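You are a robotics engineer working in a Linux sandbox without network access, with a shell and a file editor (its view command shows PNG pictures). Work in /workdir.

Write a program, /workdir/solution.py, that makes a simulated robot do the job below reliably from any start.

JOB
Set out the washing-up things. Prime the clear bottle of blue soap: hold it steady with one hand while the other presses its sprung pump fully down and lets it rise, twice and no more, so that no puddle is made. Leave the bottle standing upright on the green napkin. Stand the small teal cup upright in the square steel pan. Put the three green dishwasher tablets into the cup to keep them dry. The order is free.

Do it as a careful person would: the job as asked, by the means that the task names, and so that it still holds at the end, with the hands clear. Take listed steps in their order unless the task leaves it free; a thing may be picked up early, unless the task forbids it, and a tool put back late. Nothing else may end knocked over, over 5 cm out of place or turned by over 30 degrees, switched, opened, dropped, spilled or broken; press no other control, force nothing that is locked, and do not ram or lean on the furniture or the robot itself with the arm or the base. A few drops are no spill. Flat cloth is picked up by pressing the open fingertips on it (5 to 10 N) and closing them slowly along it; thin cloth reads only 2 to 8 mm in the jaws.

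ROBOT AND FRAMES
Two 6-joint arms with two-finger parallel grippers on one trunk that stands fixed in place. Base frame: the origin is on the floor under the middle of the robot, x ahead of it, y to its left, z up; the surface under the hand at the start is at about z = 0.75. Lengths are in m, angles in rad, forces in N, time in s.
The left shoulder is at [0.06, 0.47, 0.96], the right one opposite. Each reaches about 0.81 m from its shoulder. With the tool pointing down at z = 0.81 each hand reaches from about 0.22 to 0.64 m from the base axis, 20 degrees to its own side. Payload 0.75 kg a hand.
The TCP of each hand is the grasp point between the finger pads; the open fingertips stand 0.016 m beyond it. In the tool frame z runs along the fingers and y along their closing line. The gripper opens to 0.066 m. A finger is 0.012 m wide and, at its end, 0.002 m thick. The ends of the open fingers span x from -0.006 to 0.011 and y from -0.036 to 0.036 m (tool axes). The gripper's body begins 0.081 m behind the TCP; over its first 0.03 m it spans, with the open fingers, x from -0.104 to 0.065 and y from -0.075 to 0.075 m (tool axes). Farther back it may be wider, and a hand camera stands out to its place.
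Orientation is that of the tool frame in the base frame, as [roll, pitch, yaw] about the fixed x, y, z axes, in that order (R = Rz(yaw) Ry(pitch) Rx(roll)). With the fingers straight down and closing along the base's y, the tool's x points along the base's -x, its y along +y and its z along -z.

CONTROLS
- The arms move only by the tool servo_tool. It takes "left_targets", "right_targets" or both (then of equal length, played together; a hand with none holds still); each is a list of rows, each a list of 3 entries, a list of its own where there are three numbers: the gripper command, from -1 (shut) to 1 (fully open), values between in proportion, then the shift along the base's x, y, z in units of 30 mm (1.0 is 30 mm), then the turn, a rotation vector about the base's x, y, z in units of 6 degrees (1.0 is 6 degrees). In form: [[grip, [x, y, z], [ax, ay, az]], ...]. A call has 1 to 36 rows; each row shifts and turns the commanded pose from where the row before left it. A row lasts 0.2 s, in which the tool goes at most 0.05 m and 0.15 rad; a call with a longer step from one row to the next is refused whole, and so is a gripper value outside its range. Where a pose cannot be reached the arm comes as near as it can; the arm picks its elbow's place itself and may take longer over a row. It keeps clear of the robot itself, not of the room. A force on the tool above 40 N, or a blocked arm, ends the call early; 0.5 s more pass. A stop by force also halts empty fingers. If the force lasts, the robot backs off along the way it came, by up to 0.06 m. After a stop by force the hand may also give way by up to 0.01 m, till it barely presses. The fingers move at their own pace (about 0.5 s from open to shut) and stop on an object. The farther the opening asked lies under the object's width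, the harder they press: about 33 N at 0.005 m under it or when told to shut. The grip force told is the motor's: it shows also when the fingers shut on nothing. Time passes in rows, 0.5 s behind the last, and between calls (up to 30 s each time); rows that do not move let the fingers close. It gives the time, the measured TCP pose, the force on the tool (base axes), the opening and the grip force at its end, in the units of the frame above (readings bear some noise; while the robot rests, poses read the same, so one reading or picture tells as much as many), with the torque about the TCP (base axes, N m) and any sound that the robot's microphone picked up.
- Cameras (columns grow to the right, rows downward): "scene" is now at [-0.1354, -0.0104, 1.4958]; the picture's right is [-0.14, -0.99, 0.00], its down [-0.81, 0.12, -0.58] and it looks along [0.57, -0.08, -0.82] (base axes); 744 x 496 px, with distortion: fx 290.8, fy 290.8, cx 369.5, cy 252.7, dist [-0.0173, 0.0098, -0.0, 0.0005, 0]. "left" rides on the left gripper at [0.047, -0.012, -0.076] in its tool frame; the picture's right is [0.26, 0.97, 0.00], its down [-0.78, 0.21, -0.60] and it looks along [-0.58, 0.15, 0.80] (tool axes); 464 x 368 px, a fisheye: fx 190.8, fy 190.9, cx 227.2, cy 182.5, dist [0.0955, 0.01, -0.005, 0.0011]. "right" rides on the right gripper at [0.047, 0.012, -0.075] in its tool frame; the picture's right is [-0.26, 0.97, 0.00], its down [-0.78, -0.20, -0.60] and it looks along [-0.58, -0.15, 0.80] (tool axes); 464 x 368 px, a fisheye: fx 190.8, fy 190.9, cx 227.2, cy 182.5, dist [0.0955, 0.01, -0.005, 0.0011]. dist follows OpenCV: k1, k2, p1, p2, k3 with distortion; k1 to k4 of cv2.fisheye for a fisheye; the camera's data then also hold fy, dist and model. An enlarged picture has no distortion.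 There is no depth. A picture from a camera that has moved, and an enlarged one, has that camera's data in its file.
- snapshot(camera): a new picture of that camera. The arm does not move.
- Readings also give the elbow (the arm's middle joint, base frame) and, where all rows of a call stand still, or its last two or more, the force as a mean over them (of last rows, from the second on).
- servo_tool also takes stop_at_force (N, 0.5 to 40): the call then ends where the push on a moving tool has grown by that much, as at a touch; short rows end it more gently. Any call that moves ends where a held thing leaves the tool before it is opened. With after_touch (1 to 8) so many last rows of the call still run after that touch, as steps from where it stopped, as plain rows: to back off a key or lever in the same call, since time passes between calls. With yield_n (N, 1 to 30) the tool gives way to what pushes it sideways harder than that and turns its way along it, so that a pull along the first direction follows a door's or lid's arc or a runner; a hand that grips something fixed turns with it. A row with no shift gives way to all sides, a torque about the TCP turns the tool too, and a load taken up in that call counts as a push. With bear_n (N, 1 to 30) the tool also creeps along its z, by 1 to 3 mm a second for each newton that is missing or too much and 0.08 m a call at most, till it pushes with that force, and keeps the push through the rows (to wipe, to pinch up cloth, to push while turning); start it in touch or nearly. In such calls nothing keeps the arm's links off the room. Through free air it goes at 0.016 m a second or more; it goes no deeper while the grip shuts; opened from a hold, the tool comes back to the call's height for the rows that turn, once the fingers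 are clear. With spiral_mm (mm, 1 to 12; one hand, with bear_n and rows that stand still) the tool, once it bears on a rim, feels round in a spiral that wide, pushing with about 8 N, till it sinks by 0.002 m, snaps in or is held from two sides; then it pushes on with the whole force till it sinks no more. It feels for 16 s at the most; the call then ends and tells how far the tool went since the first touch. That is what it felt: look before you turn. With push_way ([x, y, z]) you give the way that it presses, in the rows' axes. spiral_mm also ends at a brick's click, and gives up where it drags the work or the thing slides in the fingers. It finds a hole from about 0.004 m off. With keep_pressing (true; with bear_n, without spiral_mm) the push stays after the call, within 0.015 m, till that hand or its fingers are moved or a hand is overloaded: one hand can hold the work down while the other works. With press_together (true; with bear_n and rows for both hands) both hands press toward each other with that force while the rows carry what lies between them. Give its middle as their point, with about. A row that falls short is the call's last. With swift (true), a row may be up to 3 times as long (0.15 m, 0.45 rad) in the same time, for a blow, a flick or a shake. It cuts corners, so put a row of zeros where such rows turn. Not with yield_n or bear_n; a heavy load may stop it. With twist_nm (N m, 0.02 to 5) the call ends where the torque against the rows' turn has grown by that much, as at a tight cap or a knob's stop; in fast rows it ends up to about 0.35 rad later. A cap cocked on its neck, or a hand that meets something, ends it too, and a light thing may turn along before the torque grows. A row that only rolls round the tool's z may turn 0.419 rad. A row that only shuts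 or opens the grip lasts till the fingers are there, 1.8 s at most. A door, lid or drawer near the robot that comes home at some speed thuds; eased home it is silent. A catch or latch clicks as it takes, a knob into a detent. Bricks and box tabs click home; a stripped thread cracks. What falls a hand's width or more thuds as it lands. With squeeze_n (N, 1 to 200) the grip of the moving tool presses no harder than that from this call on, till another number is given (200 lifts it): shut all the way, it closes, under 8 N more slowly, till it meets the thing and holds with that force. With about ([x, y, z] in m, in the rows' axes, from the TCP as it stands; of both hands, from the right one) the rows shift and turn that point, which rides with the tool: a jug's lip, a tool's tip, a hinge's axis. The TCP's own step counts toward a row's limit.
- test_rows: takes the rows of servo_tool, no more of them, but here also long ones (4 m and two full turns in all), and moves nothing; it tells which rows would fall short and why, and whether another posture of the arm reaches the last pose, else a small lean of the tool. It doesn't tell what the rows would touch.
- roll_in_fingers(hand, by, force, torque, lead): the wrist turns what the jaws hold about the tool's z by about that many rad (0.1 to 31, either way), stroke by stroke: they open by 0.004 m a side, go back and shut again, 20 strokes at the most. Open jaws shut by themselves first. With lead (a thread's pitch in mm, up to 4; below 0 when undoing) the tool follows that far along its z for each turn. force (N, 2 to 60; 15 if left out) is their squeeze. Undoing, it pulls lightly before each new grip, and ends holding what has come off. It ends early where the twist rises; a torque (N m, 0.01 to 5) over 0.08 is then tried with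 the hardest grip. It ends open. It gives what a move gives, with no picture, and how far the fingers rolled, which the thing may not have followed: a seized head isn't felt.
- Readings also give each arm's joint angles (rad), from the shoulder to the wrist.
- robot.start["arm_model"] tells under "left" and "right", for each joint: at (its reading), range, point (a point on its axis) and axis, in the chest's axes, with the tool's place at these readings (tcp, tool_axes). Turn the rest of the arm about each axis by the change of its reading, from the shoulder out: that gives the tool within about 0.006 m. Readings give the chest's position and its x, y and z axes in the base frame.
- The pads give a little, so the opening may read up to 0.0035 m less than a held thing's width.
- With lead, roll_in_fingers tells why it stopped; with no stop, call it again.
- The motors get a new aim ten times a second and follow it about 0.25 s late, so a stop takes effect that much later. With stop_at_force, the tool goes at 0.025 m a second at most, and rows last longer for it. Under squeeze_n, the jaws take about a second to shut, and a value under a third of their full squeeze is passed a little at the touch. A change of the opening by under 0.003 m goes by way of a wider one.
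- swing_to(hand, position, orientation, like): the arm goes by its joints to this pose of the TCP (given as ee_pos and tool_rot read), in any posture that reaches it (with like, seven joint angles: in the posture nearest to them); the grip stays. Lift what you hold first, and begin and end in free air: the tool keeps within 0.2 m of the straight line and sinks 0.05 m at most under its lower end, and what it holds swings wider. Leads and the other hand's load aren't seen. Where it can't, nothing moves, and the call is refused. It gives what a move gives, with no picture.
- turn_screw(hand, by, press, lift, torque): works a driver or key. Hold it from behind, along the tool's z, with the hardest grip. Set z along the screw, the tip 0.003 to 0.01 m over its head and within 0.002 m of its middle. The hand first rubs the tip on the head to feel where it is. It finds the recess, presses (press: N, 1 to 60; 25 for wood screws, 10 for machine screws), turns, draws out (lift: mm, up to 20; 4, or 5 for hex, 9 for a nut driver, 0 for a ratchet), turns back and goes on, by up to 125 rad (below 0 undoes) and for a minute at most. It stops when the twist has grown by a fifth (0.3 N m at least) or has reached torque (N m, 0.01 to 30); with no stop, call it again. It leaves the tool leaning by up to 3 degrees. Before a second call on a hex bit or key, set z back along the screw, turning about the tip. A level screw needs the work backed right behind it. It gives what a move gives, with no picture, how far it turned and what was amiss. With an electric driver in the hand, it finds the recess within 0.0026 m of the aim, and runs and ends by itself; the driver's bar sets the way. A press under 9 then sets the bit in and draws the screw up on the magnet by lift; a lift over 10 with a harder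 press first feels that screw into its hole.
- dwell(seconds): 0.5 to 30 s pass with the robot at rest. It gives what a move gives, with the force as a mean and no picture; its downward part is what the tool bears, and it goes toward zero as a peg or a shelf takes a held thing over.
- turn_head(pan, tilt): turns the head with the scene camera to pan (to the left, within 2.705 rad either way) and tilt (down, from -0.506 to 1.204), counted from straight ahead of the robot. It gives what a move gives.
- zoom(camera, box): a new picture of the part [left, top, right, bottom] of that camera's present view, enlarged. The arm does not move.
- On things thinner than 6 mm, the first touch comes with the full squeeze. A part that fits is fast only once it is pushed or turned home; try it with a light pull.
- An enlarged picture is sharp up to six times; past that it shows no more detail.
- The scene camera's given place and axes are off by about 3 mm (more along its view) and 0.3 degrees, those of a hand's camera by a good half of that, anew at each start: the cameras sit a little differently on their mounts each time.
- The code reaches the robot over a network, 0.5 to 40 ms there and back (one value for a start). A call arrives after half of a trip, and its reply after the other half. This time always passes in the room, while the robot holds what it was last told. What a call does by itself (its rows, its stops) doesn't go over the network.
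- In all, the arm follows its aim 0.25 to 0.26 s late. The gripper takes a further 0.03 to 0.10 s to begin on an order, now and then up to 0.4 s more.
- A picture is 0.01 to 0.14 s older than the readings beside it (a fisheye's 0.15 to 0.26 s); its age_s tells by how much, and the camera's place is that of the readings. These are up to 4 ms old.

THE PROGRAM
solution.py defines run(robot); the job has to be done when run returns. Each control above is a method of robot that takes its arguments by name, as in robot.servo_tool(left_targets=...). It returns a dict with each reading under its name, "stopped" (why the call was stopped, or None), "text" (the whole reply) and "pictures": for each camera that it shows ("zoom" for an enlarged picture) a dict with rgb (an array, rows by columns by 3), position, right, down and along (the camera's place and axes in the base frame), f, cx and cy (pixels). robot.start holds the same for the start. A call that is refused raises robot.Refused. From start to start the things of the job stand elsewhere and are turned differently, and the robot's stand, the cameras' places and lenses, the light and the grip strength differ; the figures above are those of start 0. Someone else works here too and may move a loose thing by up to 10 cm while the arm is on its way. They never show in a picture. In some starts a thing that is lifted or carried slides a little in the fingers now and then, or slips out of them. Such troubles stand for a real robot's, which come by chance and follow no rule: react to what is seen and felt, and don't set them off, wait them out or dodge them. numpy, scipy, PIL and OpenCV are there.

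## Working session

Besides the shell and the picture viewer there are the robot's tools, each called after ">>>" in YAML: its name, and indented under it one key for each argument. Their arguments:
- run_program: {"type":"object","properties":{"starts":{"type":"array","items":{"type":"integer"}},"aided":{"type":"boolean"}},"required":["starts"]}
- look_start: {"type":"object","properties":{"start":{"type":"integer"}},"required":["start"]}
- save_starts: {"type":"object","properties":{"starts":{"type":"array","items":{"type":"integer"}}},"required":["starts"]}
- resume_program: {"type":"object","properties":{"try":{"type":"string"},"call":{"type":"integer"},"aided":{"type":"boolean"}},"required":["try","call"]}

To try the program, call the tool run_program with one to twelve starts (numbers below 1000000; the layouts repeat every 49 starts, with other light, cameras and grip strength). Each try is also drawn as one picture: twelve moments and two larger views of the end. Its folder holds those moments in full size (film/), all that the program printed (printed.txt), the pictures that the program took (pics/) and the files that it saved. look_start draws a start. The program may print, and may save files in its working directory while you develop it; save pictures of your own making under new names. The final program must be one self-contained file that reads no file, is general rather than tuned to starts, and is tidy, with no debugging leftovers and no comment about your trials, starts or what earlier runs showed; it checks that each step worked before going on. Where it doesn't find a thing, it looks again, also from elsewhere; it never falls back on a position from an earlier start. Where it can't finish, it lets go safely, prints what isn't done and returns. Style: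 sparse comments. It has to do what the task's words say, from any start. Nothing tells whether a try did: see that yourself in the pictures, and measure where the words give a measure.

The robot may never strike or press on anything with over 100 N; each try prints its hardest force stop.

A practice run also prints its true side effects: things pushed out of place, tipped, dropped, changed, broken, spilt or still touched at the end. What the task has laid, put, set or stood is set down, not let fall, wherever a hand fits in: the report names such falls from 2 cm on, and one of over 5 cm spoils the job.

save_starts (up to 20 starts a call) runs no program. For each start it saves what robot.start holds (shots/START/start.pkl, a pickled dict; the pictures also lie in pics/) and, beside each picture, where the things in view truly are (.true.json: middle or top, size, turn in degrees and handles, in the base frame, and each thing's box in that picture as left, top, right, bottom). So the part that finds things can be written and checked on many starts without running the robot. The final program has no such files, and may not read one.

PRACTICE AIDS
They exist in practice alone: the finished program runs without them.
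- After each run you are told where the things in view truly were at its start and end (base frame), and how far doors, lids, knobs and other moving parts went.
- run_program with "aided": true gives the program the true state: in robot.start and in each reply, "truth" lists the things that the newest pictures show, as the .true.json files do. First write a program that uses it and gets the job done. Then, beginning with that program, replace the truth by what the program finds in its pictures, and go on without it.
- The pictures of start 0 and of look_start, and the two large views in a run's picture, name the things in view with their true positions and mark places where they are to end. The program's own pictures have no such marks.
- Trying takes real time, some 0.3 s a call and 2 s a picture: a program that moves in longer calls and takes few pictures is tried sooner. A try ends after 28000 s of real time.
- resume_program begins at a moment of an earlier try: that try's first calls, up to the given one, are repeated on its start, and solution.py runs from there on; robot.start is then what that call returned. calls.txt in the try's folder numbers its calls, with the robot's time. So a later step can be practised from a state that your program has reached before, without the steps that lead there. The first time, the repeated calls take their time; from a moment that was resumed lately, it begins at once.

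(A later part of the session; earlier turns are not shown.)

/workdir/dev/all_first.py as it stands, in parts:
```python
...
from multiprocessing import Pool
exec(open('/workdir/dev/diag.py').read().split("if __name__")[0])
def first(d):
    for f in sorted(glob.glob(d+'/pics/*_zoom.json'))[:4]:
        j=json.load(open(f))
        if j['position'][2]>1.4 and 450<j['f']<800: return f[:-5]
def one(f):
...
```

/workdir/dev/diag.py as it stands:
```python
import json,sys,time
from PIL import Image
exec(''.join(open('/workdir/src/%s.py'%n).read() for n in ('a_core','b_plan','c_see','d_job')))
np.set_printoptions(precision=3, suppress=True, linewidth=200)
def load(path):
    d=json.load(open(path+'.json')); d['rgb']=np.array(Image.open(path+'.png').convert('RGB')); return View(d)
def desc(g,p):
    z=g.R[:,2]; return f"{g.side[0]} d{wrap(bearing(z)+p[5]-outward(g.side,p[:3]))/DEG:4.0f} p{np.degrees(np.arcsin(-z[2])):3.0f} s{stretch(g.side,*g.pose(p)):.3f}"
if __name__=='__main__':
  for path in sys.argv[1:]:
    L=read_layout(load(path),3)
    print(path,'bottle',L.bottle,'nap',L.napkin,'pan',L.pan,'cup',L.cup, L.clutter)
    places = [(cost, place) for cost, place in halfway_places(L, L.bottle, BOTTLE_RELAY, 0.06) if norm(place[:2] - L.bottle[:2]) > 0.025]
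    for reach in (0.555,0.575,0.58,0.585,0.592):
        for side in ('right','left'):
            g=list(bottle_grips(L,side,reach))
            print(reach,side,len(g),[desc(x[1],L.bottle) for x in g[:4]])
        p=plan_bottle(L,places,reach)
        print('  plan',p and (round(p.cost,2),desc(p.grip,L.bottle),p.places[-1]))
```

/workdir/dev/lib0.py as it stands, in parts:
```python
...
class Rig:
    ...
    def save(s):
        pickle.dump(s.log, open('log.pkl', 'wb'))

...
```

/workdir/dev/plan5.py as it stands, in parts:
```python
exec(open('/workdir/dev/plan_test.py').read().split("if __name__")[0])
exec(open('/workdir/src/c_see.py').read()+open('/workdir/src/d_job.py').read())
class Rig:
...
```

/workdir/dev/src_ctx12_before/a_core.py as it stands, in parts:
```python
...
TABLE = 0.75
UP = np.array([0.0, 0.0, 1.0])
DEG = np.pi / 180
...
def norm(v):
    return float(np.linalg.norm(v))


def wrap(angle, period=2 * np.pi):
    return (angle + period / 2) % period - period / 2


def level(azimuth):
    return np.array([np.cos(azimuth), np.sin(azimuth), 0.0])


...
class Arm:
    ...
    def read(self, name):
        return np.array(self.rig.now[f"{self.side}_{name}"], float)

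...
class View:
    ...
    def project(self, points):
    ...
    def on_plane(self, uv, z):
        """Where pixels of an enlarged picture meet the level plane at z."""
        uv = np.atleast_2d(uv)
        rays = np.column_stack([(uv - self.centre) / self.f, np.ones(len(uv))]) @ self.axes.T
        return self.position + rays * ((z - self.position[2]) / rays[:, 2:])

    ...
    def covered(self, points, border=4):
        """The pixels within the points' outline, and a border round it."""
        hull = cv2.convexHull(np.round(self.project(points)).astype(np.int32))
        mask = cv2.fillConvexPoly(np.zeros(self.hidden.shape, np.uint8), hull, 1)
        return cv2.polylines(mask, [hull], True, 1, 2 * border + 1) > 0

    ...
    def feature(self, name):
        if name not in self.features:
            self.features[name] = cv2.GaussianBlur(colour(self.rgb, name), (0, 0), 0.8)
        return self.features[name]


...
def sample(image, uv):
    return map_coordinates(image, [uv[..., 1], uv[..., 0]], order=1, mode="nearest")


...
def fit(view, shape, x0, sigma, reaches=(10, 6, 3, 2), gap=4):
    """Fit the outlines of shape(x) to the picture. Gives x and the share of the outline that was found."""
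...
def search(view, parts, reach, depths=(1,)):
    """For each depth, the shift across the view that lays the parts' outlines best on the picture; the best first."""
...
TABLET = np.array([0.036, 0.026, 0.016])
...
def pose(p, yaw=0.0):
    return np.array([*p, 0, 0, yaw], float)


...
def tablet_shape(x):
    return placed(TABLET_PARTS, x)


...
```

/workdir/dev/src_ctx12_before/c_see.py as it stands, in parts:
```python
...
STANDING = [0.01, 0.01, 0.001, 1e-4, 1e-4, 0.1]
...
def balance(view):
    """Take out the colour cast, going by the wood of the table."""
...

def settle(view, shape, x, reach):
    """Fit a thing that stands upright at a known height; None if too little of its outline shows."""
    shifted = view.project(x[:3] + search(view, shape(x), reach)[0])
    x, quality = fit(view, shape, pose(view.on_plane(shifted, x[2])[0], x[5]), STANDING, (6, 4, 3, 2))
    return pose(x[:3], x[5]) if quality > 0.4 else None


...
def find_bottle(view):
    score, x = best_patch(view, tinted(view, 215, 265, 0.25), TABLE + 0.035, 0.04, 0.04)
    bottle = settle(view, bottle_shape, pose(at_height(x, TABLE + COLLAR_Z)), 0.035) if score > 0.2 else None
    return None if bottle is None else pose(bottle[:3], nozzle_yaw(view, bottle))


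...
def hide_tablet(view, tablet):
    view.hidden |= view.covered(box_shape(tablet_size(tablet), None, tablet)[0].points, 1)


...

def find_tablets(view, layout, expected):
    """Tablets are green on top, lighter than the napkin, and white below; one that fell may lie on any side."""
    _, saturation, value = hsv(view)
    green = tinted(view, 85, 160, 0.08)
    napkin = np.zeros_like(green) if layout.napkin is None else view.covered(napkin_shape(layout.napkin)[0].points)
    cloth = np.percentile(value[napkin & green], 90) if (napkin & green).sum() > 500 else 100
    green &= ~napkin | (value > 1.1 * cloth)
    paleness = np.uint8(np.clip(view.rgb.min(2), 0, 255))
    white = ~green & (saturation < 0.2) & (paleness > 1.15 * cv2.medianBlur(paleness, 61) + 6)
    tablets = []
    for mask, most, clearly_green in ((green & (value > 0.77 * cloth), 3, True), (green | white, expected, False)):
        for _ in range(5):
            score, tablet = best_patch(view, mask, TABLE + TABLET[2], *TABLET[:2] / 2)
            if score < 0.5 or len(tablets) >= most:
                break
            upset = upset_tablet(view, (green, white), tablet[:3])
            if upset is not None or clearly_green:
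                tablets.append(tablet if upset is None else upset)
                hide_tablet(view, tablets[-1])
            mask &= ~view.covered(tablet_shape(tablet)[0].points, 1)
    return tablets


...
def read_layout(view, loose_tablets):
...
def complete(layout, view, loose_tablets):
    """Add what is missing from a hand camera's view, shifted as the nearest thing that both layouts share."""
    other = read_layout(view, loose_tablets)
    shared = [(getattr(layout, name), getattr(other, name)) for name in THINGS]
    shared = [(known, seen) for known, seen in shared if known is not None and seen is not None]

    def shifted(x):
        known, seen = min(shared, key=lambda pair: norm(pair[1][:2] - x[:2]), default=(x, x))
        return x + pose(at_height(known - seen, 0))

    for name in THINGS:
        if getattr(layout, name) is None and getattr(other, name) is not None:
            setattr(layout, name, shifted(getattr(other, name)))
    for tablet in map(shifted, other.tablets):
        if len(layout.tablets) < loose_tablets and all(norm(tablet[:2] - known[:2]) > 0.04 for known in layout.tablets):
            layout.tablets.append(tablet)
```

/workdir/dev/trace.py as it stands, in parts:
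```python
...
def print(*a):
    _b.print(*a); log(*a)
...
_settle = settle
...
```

View /workdir/dev/v.png

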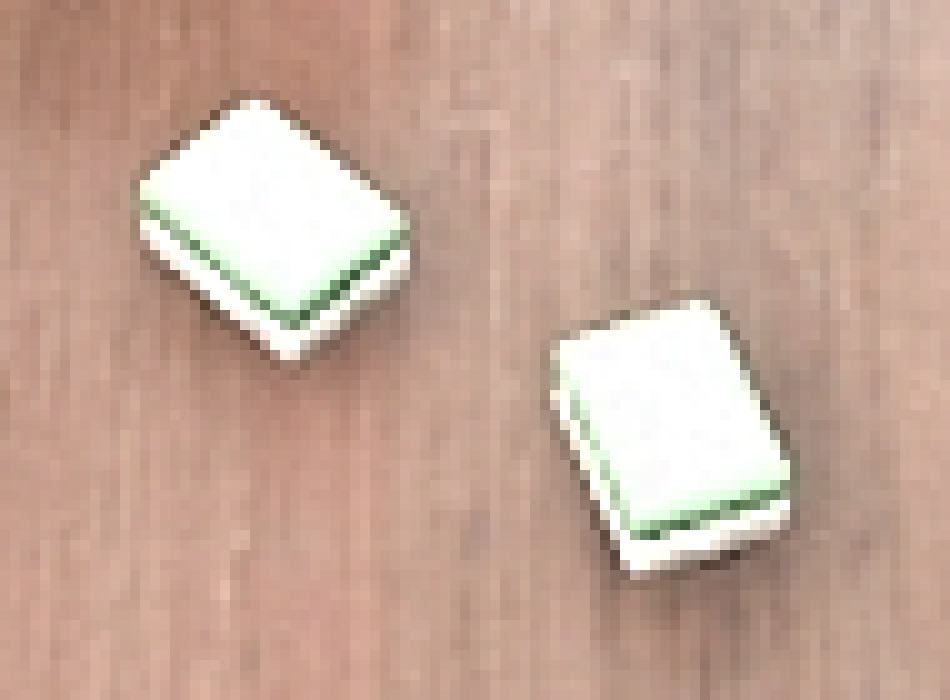

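```bash
cd /workdir && cat > dev/bleach.py <<'EOF'
import sys,glob,os,pickle
from multiprocessing import Pool
exec(open('/workdir/dev/diag.py').read().split("if __name__")[0])
cv2.setNumThreads(1)
LOG=[]
_up=upset_tablet
def upset_tablet(view,layers,near):
    r=_up(view,layers,near)
    LOG.append((near.copy(),r is not None,layers[0],layers[1]))
    return r
_bp=best_patch
def best_patch(view,mask,z,a,b,rim=1):
    r=_bp(view,mask,z,a,b,rim)
    if a<0.02 and r[0]>=0.5: CAND.append((r[0],r[1],view.hidden.copy()))
    return r
def one(f):
    global CAND
    CAND=[]; LOG.clear()
    v=load(f); L=read_layout(v,8); out=[]
    for (near,up,green,white) in LOG:
        if any(norm(t[:2]-near[:2])<0.012 for t in L.tablets): continue
        s,x,h=next(c for c in CAND if norm(c[1][:3]-near)<1e-6)
        v.hidden=h
        shape=partial(box_shape,TABLET,'white')
        sh=v.project(x[:3]+search(v,shape(x),0.005)[0])
        y,q=fit(v,shape,pose(v.on_plane(sh,x[2])[0],x[5]),STANDING,(6,4,3,2))
        c=v.covered(shape(y)[0].points,0)
        out.append('%.0f %.0f s%.2f q%.2f g%.2f w%.2f'%(y[0]*1e3,y[1]*1e3,s,q,green[c].mean(),white[c].mean()))
    return f,len(L.tablets),out
R=pickle.load(open('/workdir/dev/first_old.pkl','rb'))
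fs=[f for f,m,t,b in R if len(t)!=3]+[f for f,m,t,b in sorted(R,key=lambda r:-r[3])[:20] if len(t)==3]
for d in sorted(glob.glob('/workdir/runs/11[2-7]_start*'))[::2]:
    z=[f for f in sorted(glob.glob(d+'/pics/*_zoom.json')) if json.load(open(f))['position'][2]>1.4]
    fs.append(z[-1][:-5])
with Pool(2) as P:
    for f,n,out in P.imap(one,fs):
        if out: print(f[14:].replace('/pics',''),n,out,flush=True)
EOF
time OMP_NUM_THREADS=1 OPENBLAS_NUM_THREADS=1 python dev/bleach.py
```

```text
022_start101/005_zoom 2 ['773 -489 s0.78 q0.47 g0.00 w0.69', '490 214 s0.69 q0.50 g0.00 w0.62', '660 391 s0.61 q0.00 g0.56 w0.00', '694 486 s0.60 q0.00 g0.89 w0.00', '575 413 s0.59 q0.42 g0.89 w0.00']
024_start202/005_zoom 2 ['723 -113 s0.72 q0.00 g0.00 w0.70', '548 265 s0.71 q0.55 g0.01 w0.85', '614 446 s0.61 q0.47 g0.95 w0.00', '615 484 s0.71 q0.40 g0.96 w0.00', '627 450 s0.62 q0.44 g1.00 w0.00']
025_start251/006_zoom 2 ['799 -440 s0.93 q0.43 g0.00 w0.92', '796 -532 s0.86 q0.00 g0.00 w0.81', '672 83 s0.76 q0.00 g0.00 w0.75', '549 272 s0.71 q0.40 g0.00 w0.69', '596 441 s0.61 q0.40 g0.73 w0.00']
025_start271/005_zoom 2 ['551 224 s0.75 q0.33 g0.00 w0.77', '738 486 s0.61 q0.00 g0.90 w0.00', '768 435 s0.61 q0.00 g0.71 w0.00', '794 393 s0.82 q0.00 g0.60 w0.00', '733 412 s0.79 q0.00 g0.74 w0.00']
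029_start248/005_zoom 2 ['792 -510 s0.78 q0.60 g0.00 w0.89', '494 208 s0.69 q0.33 g0.00 w0.61', '723 487 s0.61 q0.00 g0.87 w0.00', '674 387 s0.60 q0.00 g0.78 w0.00', '583 405 s0.60 q0.43 g0.94 w0.00']
036_start272/170_zoom 1 ['487 310 s0.81 q0.57 g0.00 w0.70', '576 487 s0.78 q0.33 g1.00 w0.00', '589 488 s0.77 q0.00 g0.96 w0.00', '792 483 s0.74 q0.00 g0.98 w0.00']
035_start349/006_zoom 2 ['540 260 s0.72 q0.45 g0.00 w0.70', '803 -453 s0.68 q0.31 g0.00 w0.75', '600 437 s0.61 q0.42 g0.91 w0.00', '684 489 s0.61 q0.00 g0.93 w0.00', '740 202 s0.60 q0.00 g0.00 w0.45']
048_start2015/232_zoom 1 ['547 126 s0.73 q0.00 g0.00 w0.53', '548 280 s0.70 q0.50 g0.00 w0.68', '802 -526 s0.64 q0.47 g0.00 w0.67', '652 492 s0.61 q0.00 g0.96 w0.00', '606 491 s0.67 q0.39 g0.96 w0.00']
111_start2041/302_zoom 0 ['491 262 s0.69 q0.50 g0.00 w0.58', '494 108 s0.64 q0.00 g0.00 w0.49', '782 -450 s0.63 q0.65 g0.00 w0.92', '575 434 s0.60 q0.48 g0.90 w0.00', '653 416 s0.60 q0.00 g0.53 w0.00']
051_start2064/005_zoom 2 ['539 260 s0.72 q0.52 g0.02 w0.64', '802 -453 s0.67 q0.50 g0.00 w0.77', '681 485 s0.61 q0.00 g0.93 w0.00', '601 437 s0.60 q0.62 g0.98 w0.00', '691 416 s0.60 q0.00 g0.58 w0.00']
051_start2084/005_zoom 2 ['800 -494 s0.73 q0.44 g0.00 w0.64', '559 222 s0.73 q0.47 g0.00 w0.72', '554 57 s0.64 q0.33 g0.00 w0.62', '713 398 s0.61 q0.00 g0.76 w0.00', '737 485 s0.61 q0.00 g0.92 w0.00']
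075_start3113/005_zoom 2 ['556 215 s0.69 q0.50 g0.00 w0.63', '730 -164 s0.67 q0.00 g0.00 w0.61', '768 427 s0.61 q0.00 g0.70 w0.00', '794 391 s0.76 q0.00 g0.76 w0.00', '732 404 s0.80 q0.00 g0.72 w0.00']
079_start3133/005_zoom 2 ['802 -489 s0.93 q0.71 g0.00 w0.91', '546 56 s0.70 q0.37 g0.00 w0.83', '541 210 s0.69 q0.57 g0.00 w0.63', '753 53 s0.61 q0.47 g0.00 w0.52', '741 485 s0.61 q0.00 g0.90 w0.00']
080_start4021/005_zoom 2 ['792 -507 s0.87 q0.00 g0.00 w0.73', '496 213 s0.70 q0.36 g0.00 w0.60', '716 486 s0.60 q0.00 g0.89 w0.00', '669 381 s0.60 q0.00 g0.61 w0.00', '585 407 s0.59 q0.43 g0.96 w0.00']
080_start4024/006_zoom 2 ['798 -451 s0.82 q0.47 g0.00 w0.74', '669 74 s0.75 q0.00 g0.00 w0.62', '546 265 s0.72 q0.40 g0.00 w0.68', '797 -540 s0.62 q0.40 g0.00 w0.67', '595 445 s0.61 q0.37 g0.92 w0.00']
096_start3139/005_zoom 2 ['794 -492 s0.86 q0.65 g0.00 w0.88', '490 216 s0.73 q0.55 g0.00 w0.72', '666 397 s0.61 q0.00 g0.74 w0.00', '694 486 s0.60 q0.00 g0.88 w0.00', '578 410 s0.59 q0.40 g0.81 w0.00']
096_start3142/005_zoom 2 ['800 -446 s0.93 q0.50 g0.00 w0.91', '784 -538 s0.77 q0.42 g0.00 w0.60', '660 68 s0.76 q0.00 g0.00 w0.68', '545 265 s0.73 q0.53 g0.01 w0.81', '671 489 s0.61 q0.00 g0.96 w0.00']
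097_start5001/005_zoom 2 ['491 218 s0.72 q0.52 g0.00 w0.62', '784 -486 s0.70 q0.56 g0.00 w0.90', '655 391 s0.60 q0.00 g0.62 w0.00', '490 67 s0.60 q0.00 g0.00 w0.44', '575 407 s0.60 q0.36 g0.82 w0.00']
097_start5004/005_zoom 2 ['558 277 s0.73 q0.53 g0.00 w0.85', '793 484 s0.61 q0.00 g0.85 w0.00', '775 448 s0.85 q0.00 g0.94 w0.00', '730 442 s0.79 q0.00 g0.73 w0.00', '620 462 s0.61 q0.47 g0.91 w0.00']
099_start5022/260_zoom 0 ['798 -448 s0.81 q0.58 g0.00 w0.74', '682 269 s0.77 q0.00 g0.02 w0.60', '550 112 s0.73 q0.00 g0.00 w0.60', '791 240 s0.73 q0.62 g0.00 w0.89', '551 271 s0.71 q0.61 g0.00 w0.96']
109_start5023/281_zoom 0 ['497 102 s0.72 q0.35 g0.00 w0.67', '500 265 s0.71 q0.50 g0.00 w0.72', '789 -463 s0.70 q0.47 g0.00 w0.91', '648 486 s0.62 q0.00 g0.88 w0.02', '657 423 s0.61 q0.00 g0.57 w0.00']
110_start5024/308_zoom 0 ['558 60 s0.73 q0.30 g0.00 w0.58', '556 218 s0.71 q0.55 g0.00 w0.59', '705 387 s0.62 q0.00 g0.61 w0.00', '788 430 s0.61 q0.00 g0.90 w0.00', '793 396 s0.81 q0.00 g0.96 w0.00']
101_start5035/005_zoom 2 ['333 37 s0.98 q1.00 g0.39 w0.52', '433 7 s0.98 q1.00 g0.24 w0.64', '263 -133 s0.85 q0.33 g0.00 w0.66', '548 22 s0.75 q0.00 g0.00 w0.87', '773 419 s0.74 q0.00 g0.81 w0.00']
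112_start5044/005_zoom 2 ['550 213 s0.76 q0.00 g0.00 w0.81', '549 58 s0.69 q0.00 g0.00 w0.80', '700 382 s0.62 q0.00 g0.56 w0.00', '750 147 s0.62 q0.47 g0.00 w0.47', '752 486 s0.60 q0.00 g0.91 w0.00']
113_start5050/005_zoom 2 ['785 -496 s0.72 q0.50 g0.00 w0.82', '498 215 s0.70 q0.27 g0.00 w0.60', '674 391 s0.61 q0.00 g0.70 w0.00', '708 486 s0.60 q0.00 g0.91 w0.02', '583 409 s0.59 q0.41 g0.91 w0.01']
113_start5053/005_zoom 2 ['541 267 s0.72 q0.55 g0.00 w0.76', '662 487 s0.61 q0.00 g0.99 w0.00', '604 452 s0.61 q0.47 g0.98 w0.00', '605 484 s0.73 q0.00 g0.99 w0.00', '619 487 s0.73 q0.00 g1.00 w0.00']
115_start5073/005_zoom 2 ['551 217 s0.73 q0.53 g0.00 w0.77', '804 -498 s0.65 q0.19 g0.00 w0.71', '544 58 s0.65 q0.00 g0.00 w0.70', '708 393 s0.62 q0.00 g0.74 w0.00', '746 486 s0.60 q0.00 g0.90 w0.00']
117_start3222/005_zoom 1 ['431 -8 s0.97 q1.00 g0.19 w0.73', '471 54 s0.96 q1.00 g0.23 w0.66', '331 23 s0.96 q1.00 g0.21 w0.73', '784 410 s0.76 q0.00 g0.82 w0.00', '611 217 s0.73 q0.53 g0.00 w0.76']
114_start5065/005_zoom 3 ['791 -496 s0.77 q0.69 g0.00 w0.93', '496 218 s0.76 q0.53 g0.00 w0.77', '494 54 s0.73 q0.50 g0.00 w0.70', '700 486 s0.61 q0.00 g0.90 w0.00', '659 389 s0.60 q0.00 g0.60 w0.00']
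085_start4038/005_zoom 3 ['494 105 s0.68 q0.29 g0.00 w0.51', '492 260 s0.68 q0.52 g0.00 w0.59', '771 -452 s0.66 q0.58 g0.00 w0.73', '659 424 s0.60 q0.00 g0.74 w0.00', '646 489 s0.60 q0.00 g0.93 w0.01']
034_start309/005_zoom 3 ['790 -501 s0.81 q0.47 g0.00 w0.85', '498 51 s0.71 q0.35 g0.00 w0.73', '502 217 s0.71 q0.50 g0.02 w0.67', '610 27 s0.68 q0.00 g0.00 w0.66', '702 486 s0.61 q0.00 g0.91 w0.00']
047_start2024/005_zoom 3 ['800 -490 s0.92 q0.50 g0.00 w0.83', '502 223 s0.76 q0.53 g0.00 w0.76', '498 59 s0.73 q0.37 g0.00 w0.70', '678 400 s0.61 q0.00 g0.72 w0.00', '591 417 s0.60 q0.50 g0.86 w0.00']
113_start5055/005_zoom 3 ['765 -482 s0.82 q0.56 g0.00 w0.69', '492 60 s0.73 q0.40 g0.00 w0.63', '495 224 s0.70 q0.45 g0.01 w0.65', '792 -481 s0.65 q0.33 g0.00 w0.87', '655 395 s0.61 q0.00 g0.65 w0.00']
079_start3128/005_zoom 3 ['792 -490 s0.79 q0.50 g0.00 w0.85', '498 55 s0.72 q0.00 g0.00 w0.76', '498 222 s0.71 q0.50 g0.00 w0.72', '673 400 s0.61 q0.00 g0.80 w0.00', '692 486 s0.60 q0.00 g0.93 w0.00']
079_start3123/005_zoom 3 ['800 -445 s0.84 q0.81 g0.00 w0.92', '497 272 s0.73 q0.58 g0.00 w0.86', '631 487 s0.60 q0.00 g0.96 w0.00', '589 491 s0.62 q0.44 g0.97 w0.00', '585 458 s0.80 q0.44 g0.93 w0.00']
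025_start261/005_zoom 3 ['795 -525 s0.87 q0.59 g0.00 w0.92', '795 -413 s0.83 q0.81 g0.00 w0.87', '579 485 s0.82 q0.44 g0.93 w0.00', '796 482 s0.76 q0.00 g0.96 w0.00', '757 490 s0.76 q0.00 g1.00 w0.00']
098_start5019/005_zoom 3 ['787 -491 s0.78 q0.38 g0.00 w0.78', '495 218 s0.75 q0.58 g0.00 w0.78', '491 52 s0.71 q0.00 g0.00 w0.76', '665 387 s0.61 q0.00 g0.58 w0.00', '704 486 s0.61 q0.00 g0.89 w0.00']
085_start4034/006_zoom 3 ['581 490 s0.85 q0.56 g0.89 w0.00', '789 490 s0.78 q0.00 g0.97 w0.00', '488 161 s0.76 q0.00 g0.00 w0.71', '739 487 s0.76 q0.00 g0.92 w0.00', '706 480 s0.77 q0.00 g0.79 w0.00']
097_start5005/005_zoom 3 ['792 -534 s0.87 q0.56 g0.00 w0.86', '498 166 s0.71 q0.50 g0.00 w0.67', '500 2 s0.63 q0.40 g0.00 w0.76', '768 490 s0.62 q0.00 g0.94 w0.00', '671 364 s0.62 q0.00 g0.61 w0.00']
029_start265/006_zoom 3 ['804 -449 s0.81 q0.59 g0.00 w0.86', '496 107 s0.81 q0.00 g0.00 w0.67', '498 270 s0.74 q0.56 g0.00 w0.88', '668 440 s0.60 q0.00 g0.62 w0.00', '629 480 s0.60 q0.00 g0.87 w0.00']
029_start286/005_zoom 3 ['792 -486 s0.77 q0.62 g0.00 w0.89', '500 228 s0.73 q0.58 g0.00 w0.70', '498 63 s0.72 q0.35 g0.00 w0.69', '671 405 s0.60 q0.00 g0.77 w0.00', '686 486 s0.59 q0.00 g0.90 w0.00']
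080_start4029/005_zoom 3 ['797 -451 s0.82 q0.80 g0.00 w0.91', '486 263 s0.75 q0.55 g0.00 w0.85', '490 107 s0.74 q0.32 g0.00 w0.74', '640 490 s0.60 q0.00 g0.94 w0.01', '665 431 s0.59 q0.00 g0.76 w0.00']
096_start3134/006_zoom 3 ['550 116 s0.75 q0.00 g0.00 w0.58', '548 265 s0.70 q0.53 g0.00 w0.86', '560 271 s0.70 q0.28 g0.00 w0.92', '681 488 s0.60 q0.00 g0.87 w0.00', '708 438 s0.60 q0.00 g0.71 w0.00']
080_start4019/005_zoom 3 ['800 -494 s0.92 q0.53 g0.00 w0.92', '505 220 s0.74 q0.58 g0.00 w0.77', '502 53 s0.70 q0.00 g0.00 w0.80', '685 403 s0.61 q0.00 g0.81 w0.00', '705 488 s0.60 q0.00 g0.89 w0.00']
112_start5036/267_zoom 0 ['548 112 s0.74 q0.00 g0.00 w0.72', '545 267 s0.72 q0.55 g0.00 w0.95', '555 274 s0.83 q0.30 g0.00 w0.94', '675 265 s0.70 q0.50 g0.06 w0.59', '545 161 s0.66 q0.00 g0.00 w0.54']
112_start5038/280_zoom 0 ['799 -492 s0.84 q0.44 g0.00 w0.78', '546 55 s0.72 q0.47 g0.00 w0.75', '542 123 s0.70 q0.00 g0.05 w0.67', '615 128 s0.64 q0.00 g0.03 w0.62', '743 152 s0.62 q0.47 g0.01 w0.51']
112_start5040/274_zoom 0 ['791 -479 s0.96 q0.56 g0.00 w0.73', '681 223 s0.72 q0.46 g0.04 w0.54', '770 64 s0.71 q0.28 g0.00 w0.65', '629 129 s0.71 q0.00 g0.00 w0.74', '559 71 s0.69 q0.00 g0.00 w0.71']
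112_start5042/275_zoom 0 ['626 124 s0.79 q0.00 g0.00 w0.74', '550 110 s0.72 q0.00 g0.00 w0.60', '551 219 s0.67 q0.55 g0.00 w0.93', '562 224 s0.83 q0.26 g0.00 w0.98', '553 68 s0.66 q0.30 g0.00 w0.75']
112_start5044/324_zoom 0 ['625 106 s0.77 q0.00 g0.00 w0.68', '549 99 s0.73 q0.00 g0.00 w0.86', '548 57 s0.75 q0.00 g0.00 w0.79', '621 213 s0.67 q0.50 g0.02 w0.94', '578 208 s0.72 q0.00 g0.00 w0.99']
112_start5046/293_zoom 0 ['795 -536 s0.81 q0.00 g0.00 w0.70', '798 -449 s0.80 q0.71 g0.00 w0.94', '543 268 s0.69 q0.35 g0.00 w0.85', '670 258 s0.69 q0.50 g0.08 w0.62', '543 108 s0.68 q0.00 g0.00 w0.50']
113_start5048/295_zoom 0 ['796 -494 s0.89 q0.69 g0.00 w0.86', '574 132 s0.79 q0.00 g0.00 w0.74', '501 221 s0.75 q0.61 g0.00 w0.93', '499 57 s0.72 q0.00 g0.00 w0.68', '486 125 s0.68 q0.00 g0.00 w0.60']
113_start5050/310_zoom 0 ['574 128 s0.77 q0.00 g0.00 w0.72', '500 215 s0.74 q0.76 g0.01 w0.95', '508 220 s0.80 q0.55 g0.00 w0.98', '789 -496 s0.72 q0.56 g0.00 w0.89', '503 54 s0.72 q0.40 g0.00 w0.73']
113_start5052/314_zoom 0 ['566 267 s0.75 q0.00 g0.00 w0.86', '791 -457 s0.71 q0.53 g0.00 w0.91', '495 108 s0.69 q0.32 g0.00 w0.79', '487 145 s0.82 q0.56 g0.00 w0.86', '793 -429 s0.67 q0.00 g0.00 w0.63']
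113_start5054/314_zoom 0 ['776 -528 s0.77 q0.50 g0.00 w0.78', '494 167 s0.73 q0.86 g0.00 w0.94', '490 2 s0.70 q0.30 g0.00 w0.64', '489 80 s0.67 q0.00 g0.00 w0.65', '781 376 s0.66 q0.00 g0.94 w0.00']
113_start5056/361_zoom 0 ['541 218 s0.77 q0.00 g0.00 w0.84', '539 58 s0.72 q0.32 g0.00 w0.74', '540 112 s0.70 q0.00 g0.00 w0.59', '555 216 s0.68 q0.57 g0.00 w0.98', '611 127 s0.65 q0.00 g0.00 w0.69']
113_start5058/297_zoom 0 ['799 -460 s0.85 q0.57 g0.00 w0.92', '501 110 s0.70 q0.32 g0.00 w0.74', '494 147 s0.77 q0.42 g0.07 w0.78', '628 260 s0.69 q0.46 g0.03 w0.54', '500 267 s0.60 q0.52 g0.00 w0.86']
114_start5060/279_zoom 0 ['547 267 s0.79 q0.42 g0.00 w0.90', '546 104 s0.76 q0.37 g0.00 w0.60', '802 -447 s0.70 q0.44 g0.00 w0.76', '543 161 s0.67 q0.00 g0.00 w0.50', '671 259 s0.61 q0.00 g0.04 w0.64']
114_start5062/314_zoom 0 ['793 -494 s0.83 q0.47 g0.00 w0.83', '569 137 s0.80 q0.00 g0.00 w0.84', '498 60 s0.72 q0.40 g0.00 w0.69', '496 218 s0.69 q0.72 g0.01 w0.94', '504 224 s0.79 q0.50 g0.00 w0.98']
114_start5064/276_zoom 0 ['796 -488 s0.95 q0.29 g0.00 w0.82', '548 222 s0.77 q0.41 g0.00 w0.93', '546 61 s0.73 q0.38 g0.00 w0.66', '540 125 s0.63 q0.00 g0.00 w0.53', '690 386 s0.61 q0.00 g0.63 w0.00']
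114_start5066/298_zoom 0 ['784 -496 s0.85 q0.53 g0.00 w0.68', '568 118 s0.76 q0.00 g0.00 w0.63', '489 57 s0.75 q0.30 g0.00 w0.67', '489 116 s0.71 q0.00 g0.00 w0.74', '621 210 s0.61 q0.55 g0.07 w0.48']
114_start5068/299_zoom 0 ['794 -492 s0.86 q0.60 g0.00 w0.85', '566 116 s0.81 q0.00 g0.00 w0.69', '491 54 s0.73 q0.32 g0.00 w0.77', '483 110 s0.71 q0.00 g0.00 w0.69', '534 216 s0.64 q0.00 g0.00 w1.00']
114_start5070/303_zoom 0 ['797 -497 s0.87 q0.56 g0.00 w0.92', '499 53 s0.72 q0.32 g0.00 w0.73', '502 216 s0.68 q0.69 g0.00 w0.95', '497 120 s0.67 q0.00 g0.00 w0.62', '631 208 s0.66 q0.45 g0.03 w0.60']
115_start5072/300_zoom 0 ['764 -539 s0.71 q0.33 g0.00 w0.65', '495 113 s0.71 q0.00 g0.00 w0.74', '488 148 s0.81 q0.50 g0.16 w0.72', '767 -441 s0.70 q0.61 g0.00 w0.89', '782 -441 s0.74 q0.39 g0.00 w0.86']
115_start5074/307_zoom 0 ['580 486 s0.82 q0.42 g0.97 w0.00', '568 319 s0.81 q0.00 g0.00 w0.74', '798 474 s0.78 q0.00 g0.76 w0.00', '740 485 s0.77 q0.00 g0.96 w0.00', '705 487 s0.78 q0.00 g0.96 w0.00']
115_start5076/266_zoom 0 ['806 -495 s0.80 q0.62 g0.00 w0.90', '634 218 s0.75 q0.54 g0.02 w0.86', '499 218 s0.72 q0.61 g0.00 w0.92', '506 224 s0.84 q0.50 g0.00 w0.98', '498 63 s0.70 q0.00 g0.00 w0.54']
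115_start5078/270_zoom 0 ['551 60 s0.76 q0.24 g0.00 w0.70', '679 212 s0.67 q0.43 g0.04 w0.56', '540 107 s0.66 q0.00 g0.00 w0.53', '625 121 s0.66 q0.00 g0.01 w0.67', '594 218 s0.65 q0.00 g0.00 w0.98']
115_start5080/276_zoom 0 ['605 123 s0.74 q0.00 g0.00 w0.67', '773 405 s0.72 q0.00 g0.81 w0.00', '742 397 s0.78 q0.00 g0.55 w0.00', '609 223 s0.70 q0.33 g0.00 w0.90', '606 55 s0.69 q0.00 g0.00 w0.74']
115_start5082/273_zoom 0 ['801 -495 s0.75 q0.50 g0.00 w0.67', '557 115 s0.70 q0.00 g0.00 w0.60', '557 54 s0.70 q0.35 g0.00 w0.75', '685 214 s0.69 q0.00 g0.04 w0.48', '628 123 s0.67 q0.00 g0.00 w0.70']
116_start5084/185_zoom 0 ['772 411 s0.79 q0.00 g0.70 w0.00', '266 -143 s0.78 q0.38 g0.00 w0.62', '687 114 s0.77 q0.00 g0.00 w0.68', '616 110 s0.74 q0.00 g0.00 w0.90', '612 68 s0.75 q0.50 g0.00 w0.86']
117_start3222/504_zoom 0 ['431 -8 s0.97 q1.00 g0.17 w0.73', '471 54 s0.96 q1.00 g0.20 w0.69', '778 402 s0.76 q0.00 g0.83 w0.00', '742 388 s0.72 q0.00 g0.47 w0.00', '602 119 s0.68 q0.00 g0.00 w0.58']
117_start5084/426_zoom 0 ['682 120 s0.82 q0.00 g0.00 w0.73', '266 -144 s0.82 q0.42 g0.00 w0.65', '778 412 s0.79 q0.00 g0.79 w0.00', '611 218 s0.72 q0.56 g0.00 w0.96', '619 223 s0.85 q0.47 g0.00 w0.97']
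real	2m46.311s
user	5m20.055s
sys	0m5.120s
```

```bash
cd /workdir && python - <<'EOF'
p='/workdir/src/c_see.py'
s=open(p).read()
def rep(old,new):
    global s
    assert s.count(old)==1, old
    s=s.replace(old,new)
rep("def settle(view, shape, x, reach):","def settle(view, shape, x, reach, least=0.4):")
rep("if quality > 0.4 else None","if quality > least else None")
rep('''def find_tablets(view, layout, expected):''','''def bleached_tablet(view, green, near):
    """In glaring light the top looks white; a clean outline with a streak of green still tells a tablet."""
    shape = partial(box_shape, TABLET, "white")
    tablet = settle(view, shape, near, 0.005, least=0.8)
    return tablet if tablet is not None and green[view.covered(shape(tablet)[0].points, 0)].mean() > 0.08 else None


def find_tablets(view, layout, expected):''')
rep('''            score, tablet = best_patch(view, mask, TABLE + TABLET[2], *TABLET[:2] / 2)
            if score < 0.5 or len(tablets) >= most:
                break
            upset = upset_tablet(view, (green, white), tablet[:3])
            if upset is not None or clearly_green:
                tablets.append(tablet if upset is None else upset)
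                hide_tablet(view, tablets[-1])
            mask &= ~view.covered(tablet_shape(tablet)[0].points, 1)
''','''            score, patch = best_patch(view, mask, TABLE + TABLET[2], *TABLET[:2] / 2)
            if score < 0.5 or len(tablets) >= most:
                break
            tablet = upset_tablet(view, (green, white), patch[:3])
            if tablet is None:
                tablet = patch if clearly_green else bleached_tablet(view, green, patch)
            if tablet is not None:
                tablets.append(tablet)
                hide_tablet(view, tablet)
            mask &= ~view.covered(tablet_shape(patch)[0].points, 1)
''')
rep('''shifted as the nearest thing that both layouts share."""''','''shifted as the nearest thing on which both layouts agree."""''')
rep('''    shared = [(known, seen) for known, seen in shared if known is not None and seen is not None]
''','''    shared = [(known, seen) for known, seen in shared
              if known is not None and seen is not None and norm(known[:2] - seen[:2]) < 0.1]
''')
open(p,'w').write(s)
p='/workdir/dev/trace.py'
s=open(p).read()
rep("def settle(view, shape, x, reach):\n    r = _settle(view, shape, x, reach)","def settle(view, shape, x, reach, **k):\n    r = _settle(view, shape, x, reach, **k)")
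open(p,'w').write(s)
EOF
cat > dev/t12.py <<'EOF'
import pickle,glob
exec(open('/workdir/dev/diag.py').read().split("if __name__")[0])
f=lambda x: None if x is None else '%.0f %.0f %.0f'%(x[0]*1e3,x[1]*1e3,x[5]/DEG)
P=lambda n: View(pickle.load(open(f'/workdir/runs/117_start3222/s{n:03d}.pkl','rb'))[0])
for a,b,n in ((1,2,3),(60,61,2)):
    L=read_layout(P(a),n); print([f(t) for t in L.tablets])
    L.tablets=[]; complete(L,P(b),n); print('  hand',[f(t) for t in L.tablets])
for g in ('101_start5035/pics/005_zoom','075_start3113/pics/005_zoom'):
    print([f(t) for t in read_layout(load('/workdir/runs/'+g),3).tablets])
EOF
python dev/t12.py; ls runs/075_start3113/pics | head -3
```

```text
['431 -8 17', '471 54 44', '339 23 0']
  hand ['422 -16 24', '324 10 0', '464 48 48']
['431 -8 17', '471 54 44']
  hand ['429 -18 24', '471 44 48']
['468 68 48', '333 37 -1', '442 7 10']
['468 128 120', '420 80 92']
000_left.json
000_left.png
000_right.json
```

```bash
cd /workdir && ls shots | tr '\n' ' '; cat > dev/yaw_all.py <<'EOF'
import sys,glob,os,pickle
from multiprocessing import Pool
exec(open('/workdir/dev/diag.py').read().split("if __name__")[0])
cv2.setNumThreads(1)
T={}
for f in glob.glob('/workdir/shots/*/pics/*.true.json'):
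    d=json.load(open(f)); d=d if isinstance(d,list) else d.get('things',d)
    for t in d:
        if t['name']=='hand soap bottle': T[int(f.split('/')[3])%49]=(np.array(t['centre'][:2]),t['yaw']*DEG-np.pi/2)
R=pickle.load(open('/workdir/dev/first_old.pkl','rb'))
def one(r):
    f=r[0]; s=int(f.split('start')[1].split('/')[0])
    if int(f.split('/')[-1][:3])>7 or s%49 not in T: return None
    v=load(f); balance(v); b=find_bottle(v)
    return f,s,b,T[s%49],r[3]
with Pool(2) as P: O=[o for o in P.map(one,R) if o]
pickle.dump(O,open('/workdir/dev/yaw_all.pkl','wb'))
e=np.array([wrap(o[2][5]-o[3][1])/DEG for o in O])
print(len(T),len(O),'pct',np.percentile(abs(e),[50,90,95,99]))
for o,x in zip(O,e):
    if abs(x)>8: print(o[0][14:],o[1]%49,'true %.0f err %.0f burnt %.3f'%(wrap(o[3][1])/DEG,x,o[4]))
EOF
time OMP_NUM_THREADS=1 OPENBLAS_NUM_THREADS=1 python dev/yaw_all.py; sed -n 1,60p runs/117_start3222/trace.txt | cut -c1-170
```

```text
0 1 10 11 12 13 14 15 16 17 18 19 2 20 21 22 23 24 25 26 27 28 29 3 30 31 32 33 34 35 36 37 38 39 4 40 41 42 43 44 45 46 47 48 49 5 50 51 6 7 8 9 49 220 pct [1.   2.   2.   3.81]
101_start5035/pics/005_zoom 37 true 165 err -14 burnt 0.036
117_start3222/pics/005_zoom 37 true 165 err 40 burnt 0.026
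SURVEY s001 {'bot': '593 -45 205', 'cup': '506 246 -0', 'pan': '658 136 -0', 'nap': '627 -267 8'} ['339 23 0 h16'] [([508.3, -295.4], 41)] gap 35.6
   truth 
SURVEY s002 {'bot': '615 -11 165', 'cup': '522 294 -0', 'pan': '422 222 1', 'nap': '646 -250 0'} ['346 44 0 h16', '444 18 24 h16', '486 82 48 h16'] [([526.9, -269.0], 41)
   truth 
CARRY t=15 call 8 the bottle right lift 0.025 to [501.7 -91.8] turn 73
 r jaws[0.06] c9 p [ 282.6 -398.9 1094.9] w 60.0 g 0.1 F [3.9 2.3 0.1] | 
 r go c11 off [0.2 0.3 0.4] w 60.0 | 
  d003 see bot jump [-8.6 14.8  5.8] lean/yaw [-0.  -2.4 -0. ]  q 0.86
 r go c13 off [-0.2 -0.8 -1.2] w 60.0 | 
  d004 see bot jump [-2.8  2.2  0.6] lean/yaw [-0.2 -2.4 -0. ]  q 0.85
 r go c15 off [-1.2 -0.7 -1.4] w 60.0 | 
  d005 see bot jump [-0.1 -1.4 -4.2] lean/yaw [-0.1 -1.8  0. ]  q 0.73
 r go c17 off [ 0.  -1.7 -0.9] w 60.0 | 
  d006 see bot jump [-2.2  0.9  1.6] lean/yaw [ 0.1 -2.1  0. ]  q 0.69
 r go c19 off [-1.2  0.9  0.7] w 60.0 | 
  d007 see bot jump [-1.4  0.6 -1.1] lean/yaw [ 0.1 -2.1 -0. ]  q 0.65
 r go c21 off [-1.2  0.7 -0.9] w 60.0 | 
  FINAL bot err [ 0.5  1.6 -1.1] q 0.67 pitch 38 stretch 0.543
 r jaws[0.0] c23 p [579.5 -25.3 930.5] w 37.0 g 33.3 F [4.1 5.7 5.3] | 
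  PLACE bot [-0.9 -0.9]
 r go c26 off [ 0.6 -0.2  1.1] w 37.0 | 
  HOVER off [ 0.6 -0.2  1.1] stretch 0.548 dt 1.9
  d008 see bot jump [-2.6 -2.1  4. ] lean/yaw [-0.3 -2.5 -0. ]  q 0.61
  SLIDE [-3.2 -0.7 -4.2] c27 z 957.8 w 37.0 | 
 r go c28 off [ 0.9 -1.7  4.1] w 37.0 | 
  HOVER off [ 0.9 -1.7  4.1] stretch 0.505 dt 2.8
  d009 see bot jump [-1.8 -3.9  4.1] lean/yaw [ 1.2 -1.1 -0. ]  q 0.64
  SLIDE [-4.3 -0.1 -4.3] c29 z 960.6 w 37.0 | 
 r go c30 off [ 1.  -1.3  9.7] w 37.0 | 
  HOVER off [ 1.  -1.3  9.7] stretch 0.522 dt 2.3
  d010 see bot jump [-0.1 -4.8  4. ] lean/yaw [ 2.2 -2.1  0. ]  q 0.55
  SLIDE [-4.8  1.  -4.3] c31 z 966.2 w 37.0 | 
  d011 see bot jump [-0.5 -5.   4.2] lean/yaw [ 2.2 -2.1 -0. ]  q 0.55
  SLIDE [-4.9  1.3 -4.5] c32 z 966.2 w 37.0 | 
 r jaws[0.066] c36 p [481.3 -71.3 935. ] w 66.0 g 0.0 F [-11.6  -5.5  -2.4] | 
  d012 see bot jump [  4.6   2.4 -13.1] lean/yaw [-2.2 -1.2  0. ] RETRY2 q 0.59
  SLIDE [ 2.9 -5.  13.4] c37 z 935.0 w 66.0 | 
 r go c38 off [2.8 2.2 4.5] w 66.0 | 
 r jaws[0.0] c39 p [482.4 -69.1 988.1] w 0.0 g 25.9 F [ 8.4  4.3 -3.9] | 
 r go c40 off [ 0.4 -0.  -0.3] w 0.0 | 
 r go c41 off [1.5 0.2 1.3] w 0.0 | 
SURVEY s013 {'bot': '499 -76 247', 'cup': '506 246 -0', 'pan': '658 136 -0', 'nap': '627 -268 8'} ['340 22 0 h16'] [([506.9, -295.0], 41)] gap 19.0
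   truth 
SURVEY s014 {'bot': '508 -51 247', 'cup': '525 289 -0', 'pan': '423 218 0', 'nap': '644 -242 8'} ['444 14 24 h16', '344 42 0 h16', '486 76 48 h16'] [([523.5, -272.7], 41)
   truth 
CARRY t=57 call 47 the bottle right lift 0.025 to [477.2 -95.9] turn 31
 r jaws[0.06] c48 p [ 283.1 -399.  1095.5] w 60.1 g 0.0 F [9.4 4.7 5.2] | 
 r go c50 off [-0.3 -0.6 -3.2] w 60.1 | 
  d015 see bot jump [-4.3  7.6  0.2] lean/yaw [-1.4 -2.  -0. ]  q 0.93
 r go c52 off [ 0.4 -0.6 -0.6] w 60.1 | 
  d016 see bot jump [-1.9  0.9  0.8] lean/yaw [-1.7 -2.  -0. ]  q 0.93
 r go c54 off [-0.6 -0.3  2.4] w 60.1 | 
  d017 see bot jump [-0.2 -0.2 -3. ] lean/yaw [-1.3 -1.9 -0. ]  q 0.82
 r go c56 off [-1.  -1.1 -0.9] w 60.1 | 
  d018 see bot jump [-1.8  0.  -1.8] lean/yaw [-1.4 -1.7 -0. ]  q 0.81
 r go c58 off [ 0.4 -0.7  0.5] w 60.1 | 
  d019 see bot jump [-0.2  0.4  1.6] lean/yaw [-1.4 -1.8 -0. ]  q 0.75
 r go c60 off [-1.   0.2  0.5] w 60.1 | 
  FINAL bot err [-0.6 -0.1 -1.3] q 0.67 pitch 60 stretch 0.513
 r jaws[0.0] c62 p [490.3 -63.1 926.7] w 37.9 g 33.2 F [5.5 4.5 7.5] | 
real	0m36.859s
user	1m8.819s
sys	0m3.606s
```

```bash
cd /workdir && cat > dev/yaw_conf.py <<'EOF'
import sys,glob,os,pickle
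from multiprocessing import Pool
exec(open('/workdir/dev/diag.py').read().split("if __name__")[0])
cv2.setNumThreads(1)
O=pickle.load(open('/workdir/dev/yaw_all.pkl','rb'))
def scores(view,bottle,r0=0.036,r1=0.057):
    white, yaws, sc = view.feature("white"), np.radians(range(360)), []
    for yaw in yaws:
        axis = bottle[:3] + np.outer(np.linspace(r0, r1, 12), level(yaw)) + 0.038 * UP
        aside = np.cross(level(yaw), axis[0] - view.position)
        aside *= 0.0075 / norm(aside)
        middle, *sides = (sample(white, view.project(axis + k * aside)) for k in (0, 1, -1))
        sc.append((np.sort(middle)[1], sum(np.clip(middle - side, -0.1, 0.1).mean() for side in sides)))
    return gaussian_filter1d(np.array(sc), 2, mode="wrap",axis=0)
def one(o):
    v=load(o[0]); balance(v); s=scores(v,o[2]); t=s.sum(1); k=t.argmax()
    far=np.abs(wrap(np.radians(np.arange(360)-k)))>15*DEG
    return o[0][14:].split('/')[0],o[1]%49,round(o[3][1]/DEG),round(wrap(k*DEG-o[3][1])/DEG),round(s[k,1],3),round(t[k]-t[far].max(),3)
with Pool(2) as P: R=P.map(one,O)
for r in sorted(R,key=lambda r:r[5])[:10]: print(r)
print(np.percentile([r[5] for r in R],[5,25,50]))
ims=[]
for o in O:
    if o[1] in (3222,5035):
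        v=load(o[0]); u=v.project(o[2][:3]+0.02*UP)[0].astype(int)
        ims.append(cv2.resize(np.uint8(v.rgb[u[1]-45:u[1]+45,u[0]-45:u[0]+45]),None,fx=6,fy=6,interpolation=cv2.INTER_CUBIC))
Image.fromarray(np.hstack(ims)).save('/workdir/dev/v.png')
EOF
time OMP_NUM_THREADS=1 OPENBLAS_NUM_THREADS=1 python dev/yaw_conf.py
```

```text
('117_start3222', 37, -195, 40, np.float32(0.045), np.float32(0.002))
('101_start5035', 37, -195, -14, np.float32(0.041), np.float32(0.003))
('037_start1017', 37, -195, 1, np.float32(0.045), np.float32(0.011))
('115_start5079', 32, -155, -2, np.float32(0.067), np.float32(0.027))
('117_start3271', 37, -195, 1, np.float32(0.062), np.float32(0.03))
('047_start2046', 37, -195, 0, np.float32(0.048), np.float32(0.033))
('117_start5084', 37, -195, 1, np.float32(0.061), np.float32(0.037))
('029_start282', 37, -195, 1, np.float32(0.073), np.float32(0.048))
('035_start380', 37, -195, 1, np.float32(0.065), np.float32(0.05))
('075_start3119', 32, -155, -1, np.float32(0.075), np.float32(0.051))
[0.066 0.187 0.231]
real	0m9.552s
user	0m16.608s
sys	0m0.144s
```

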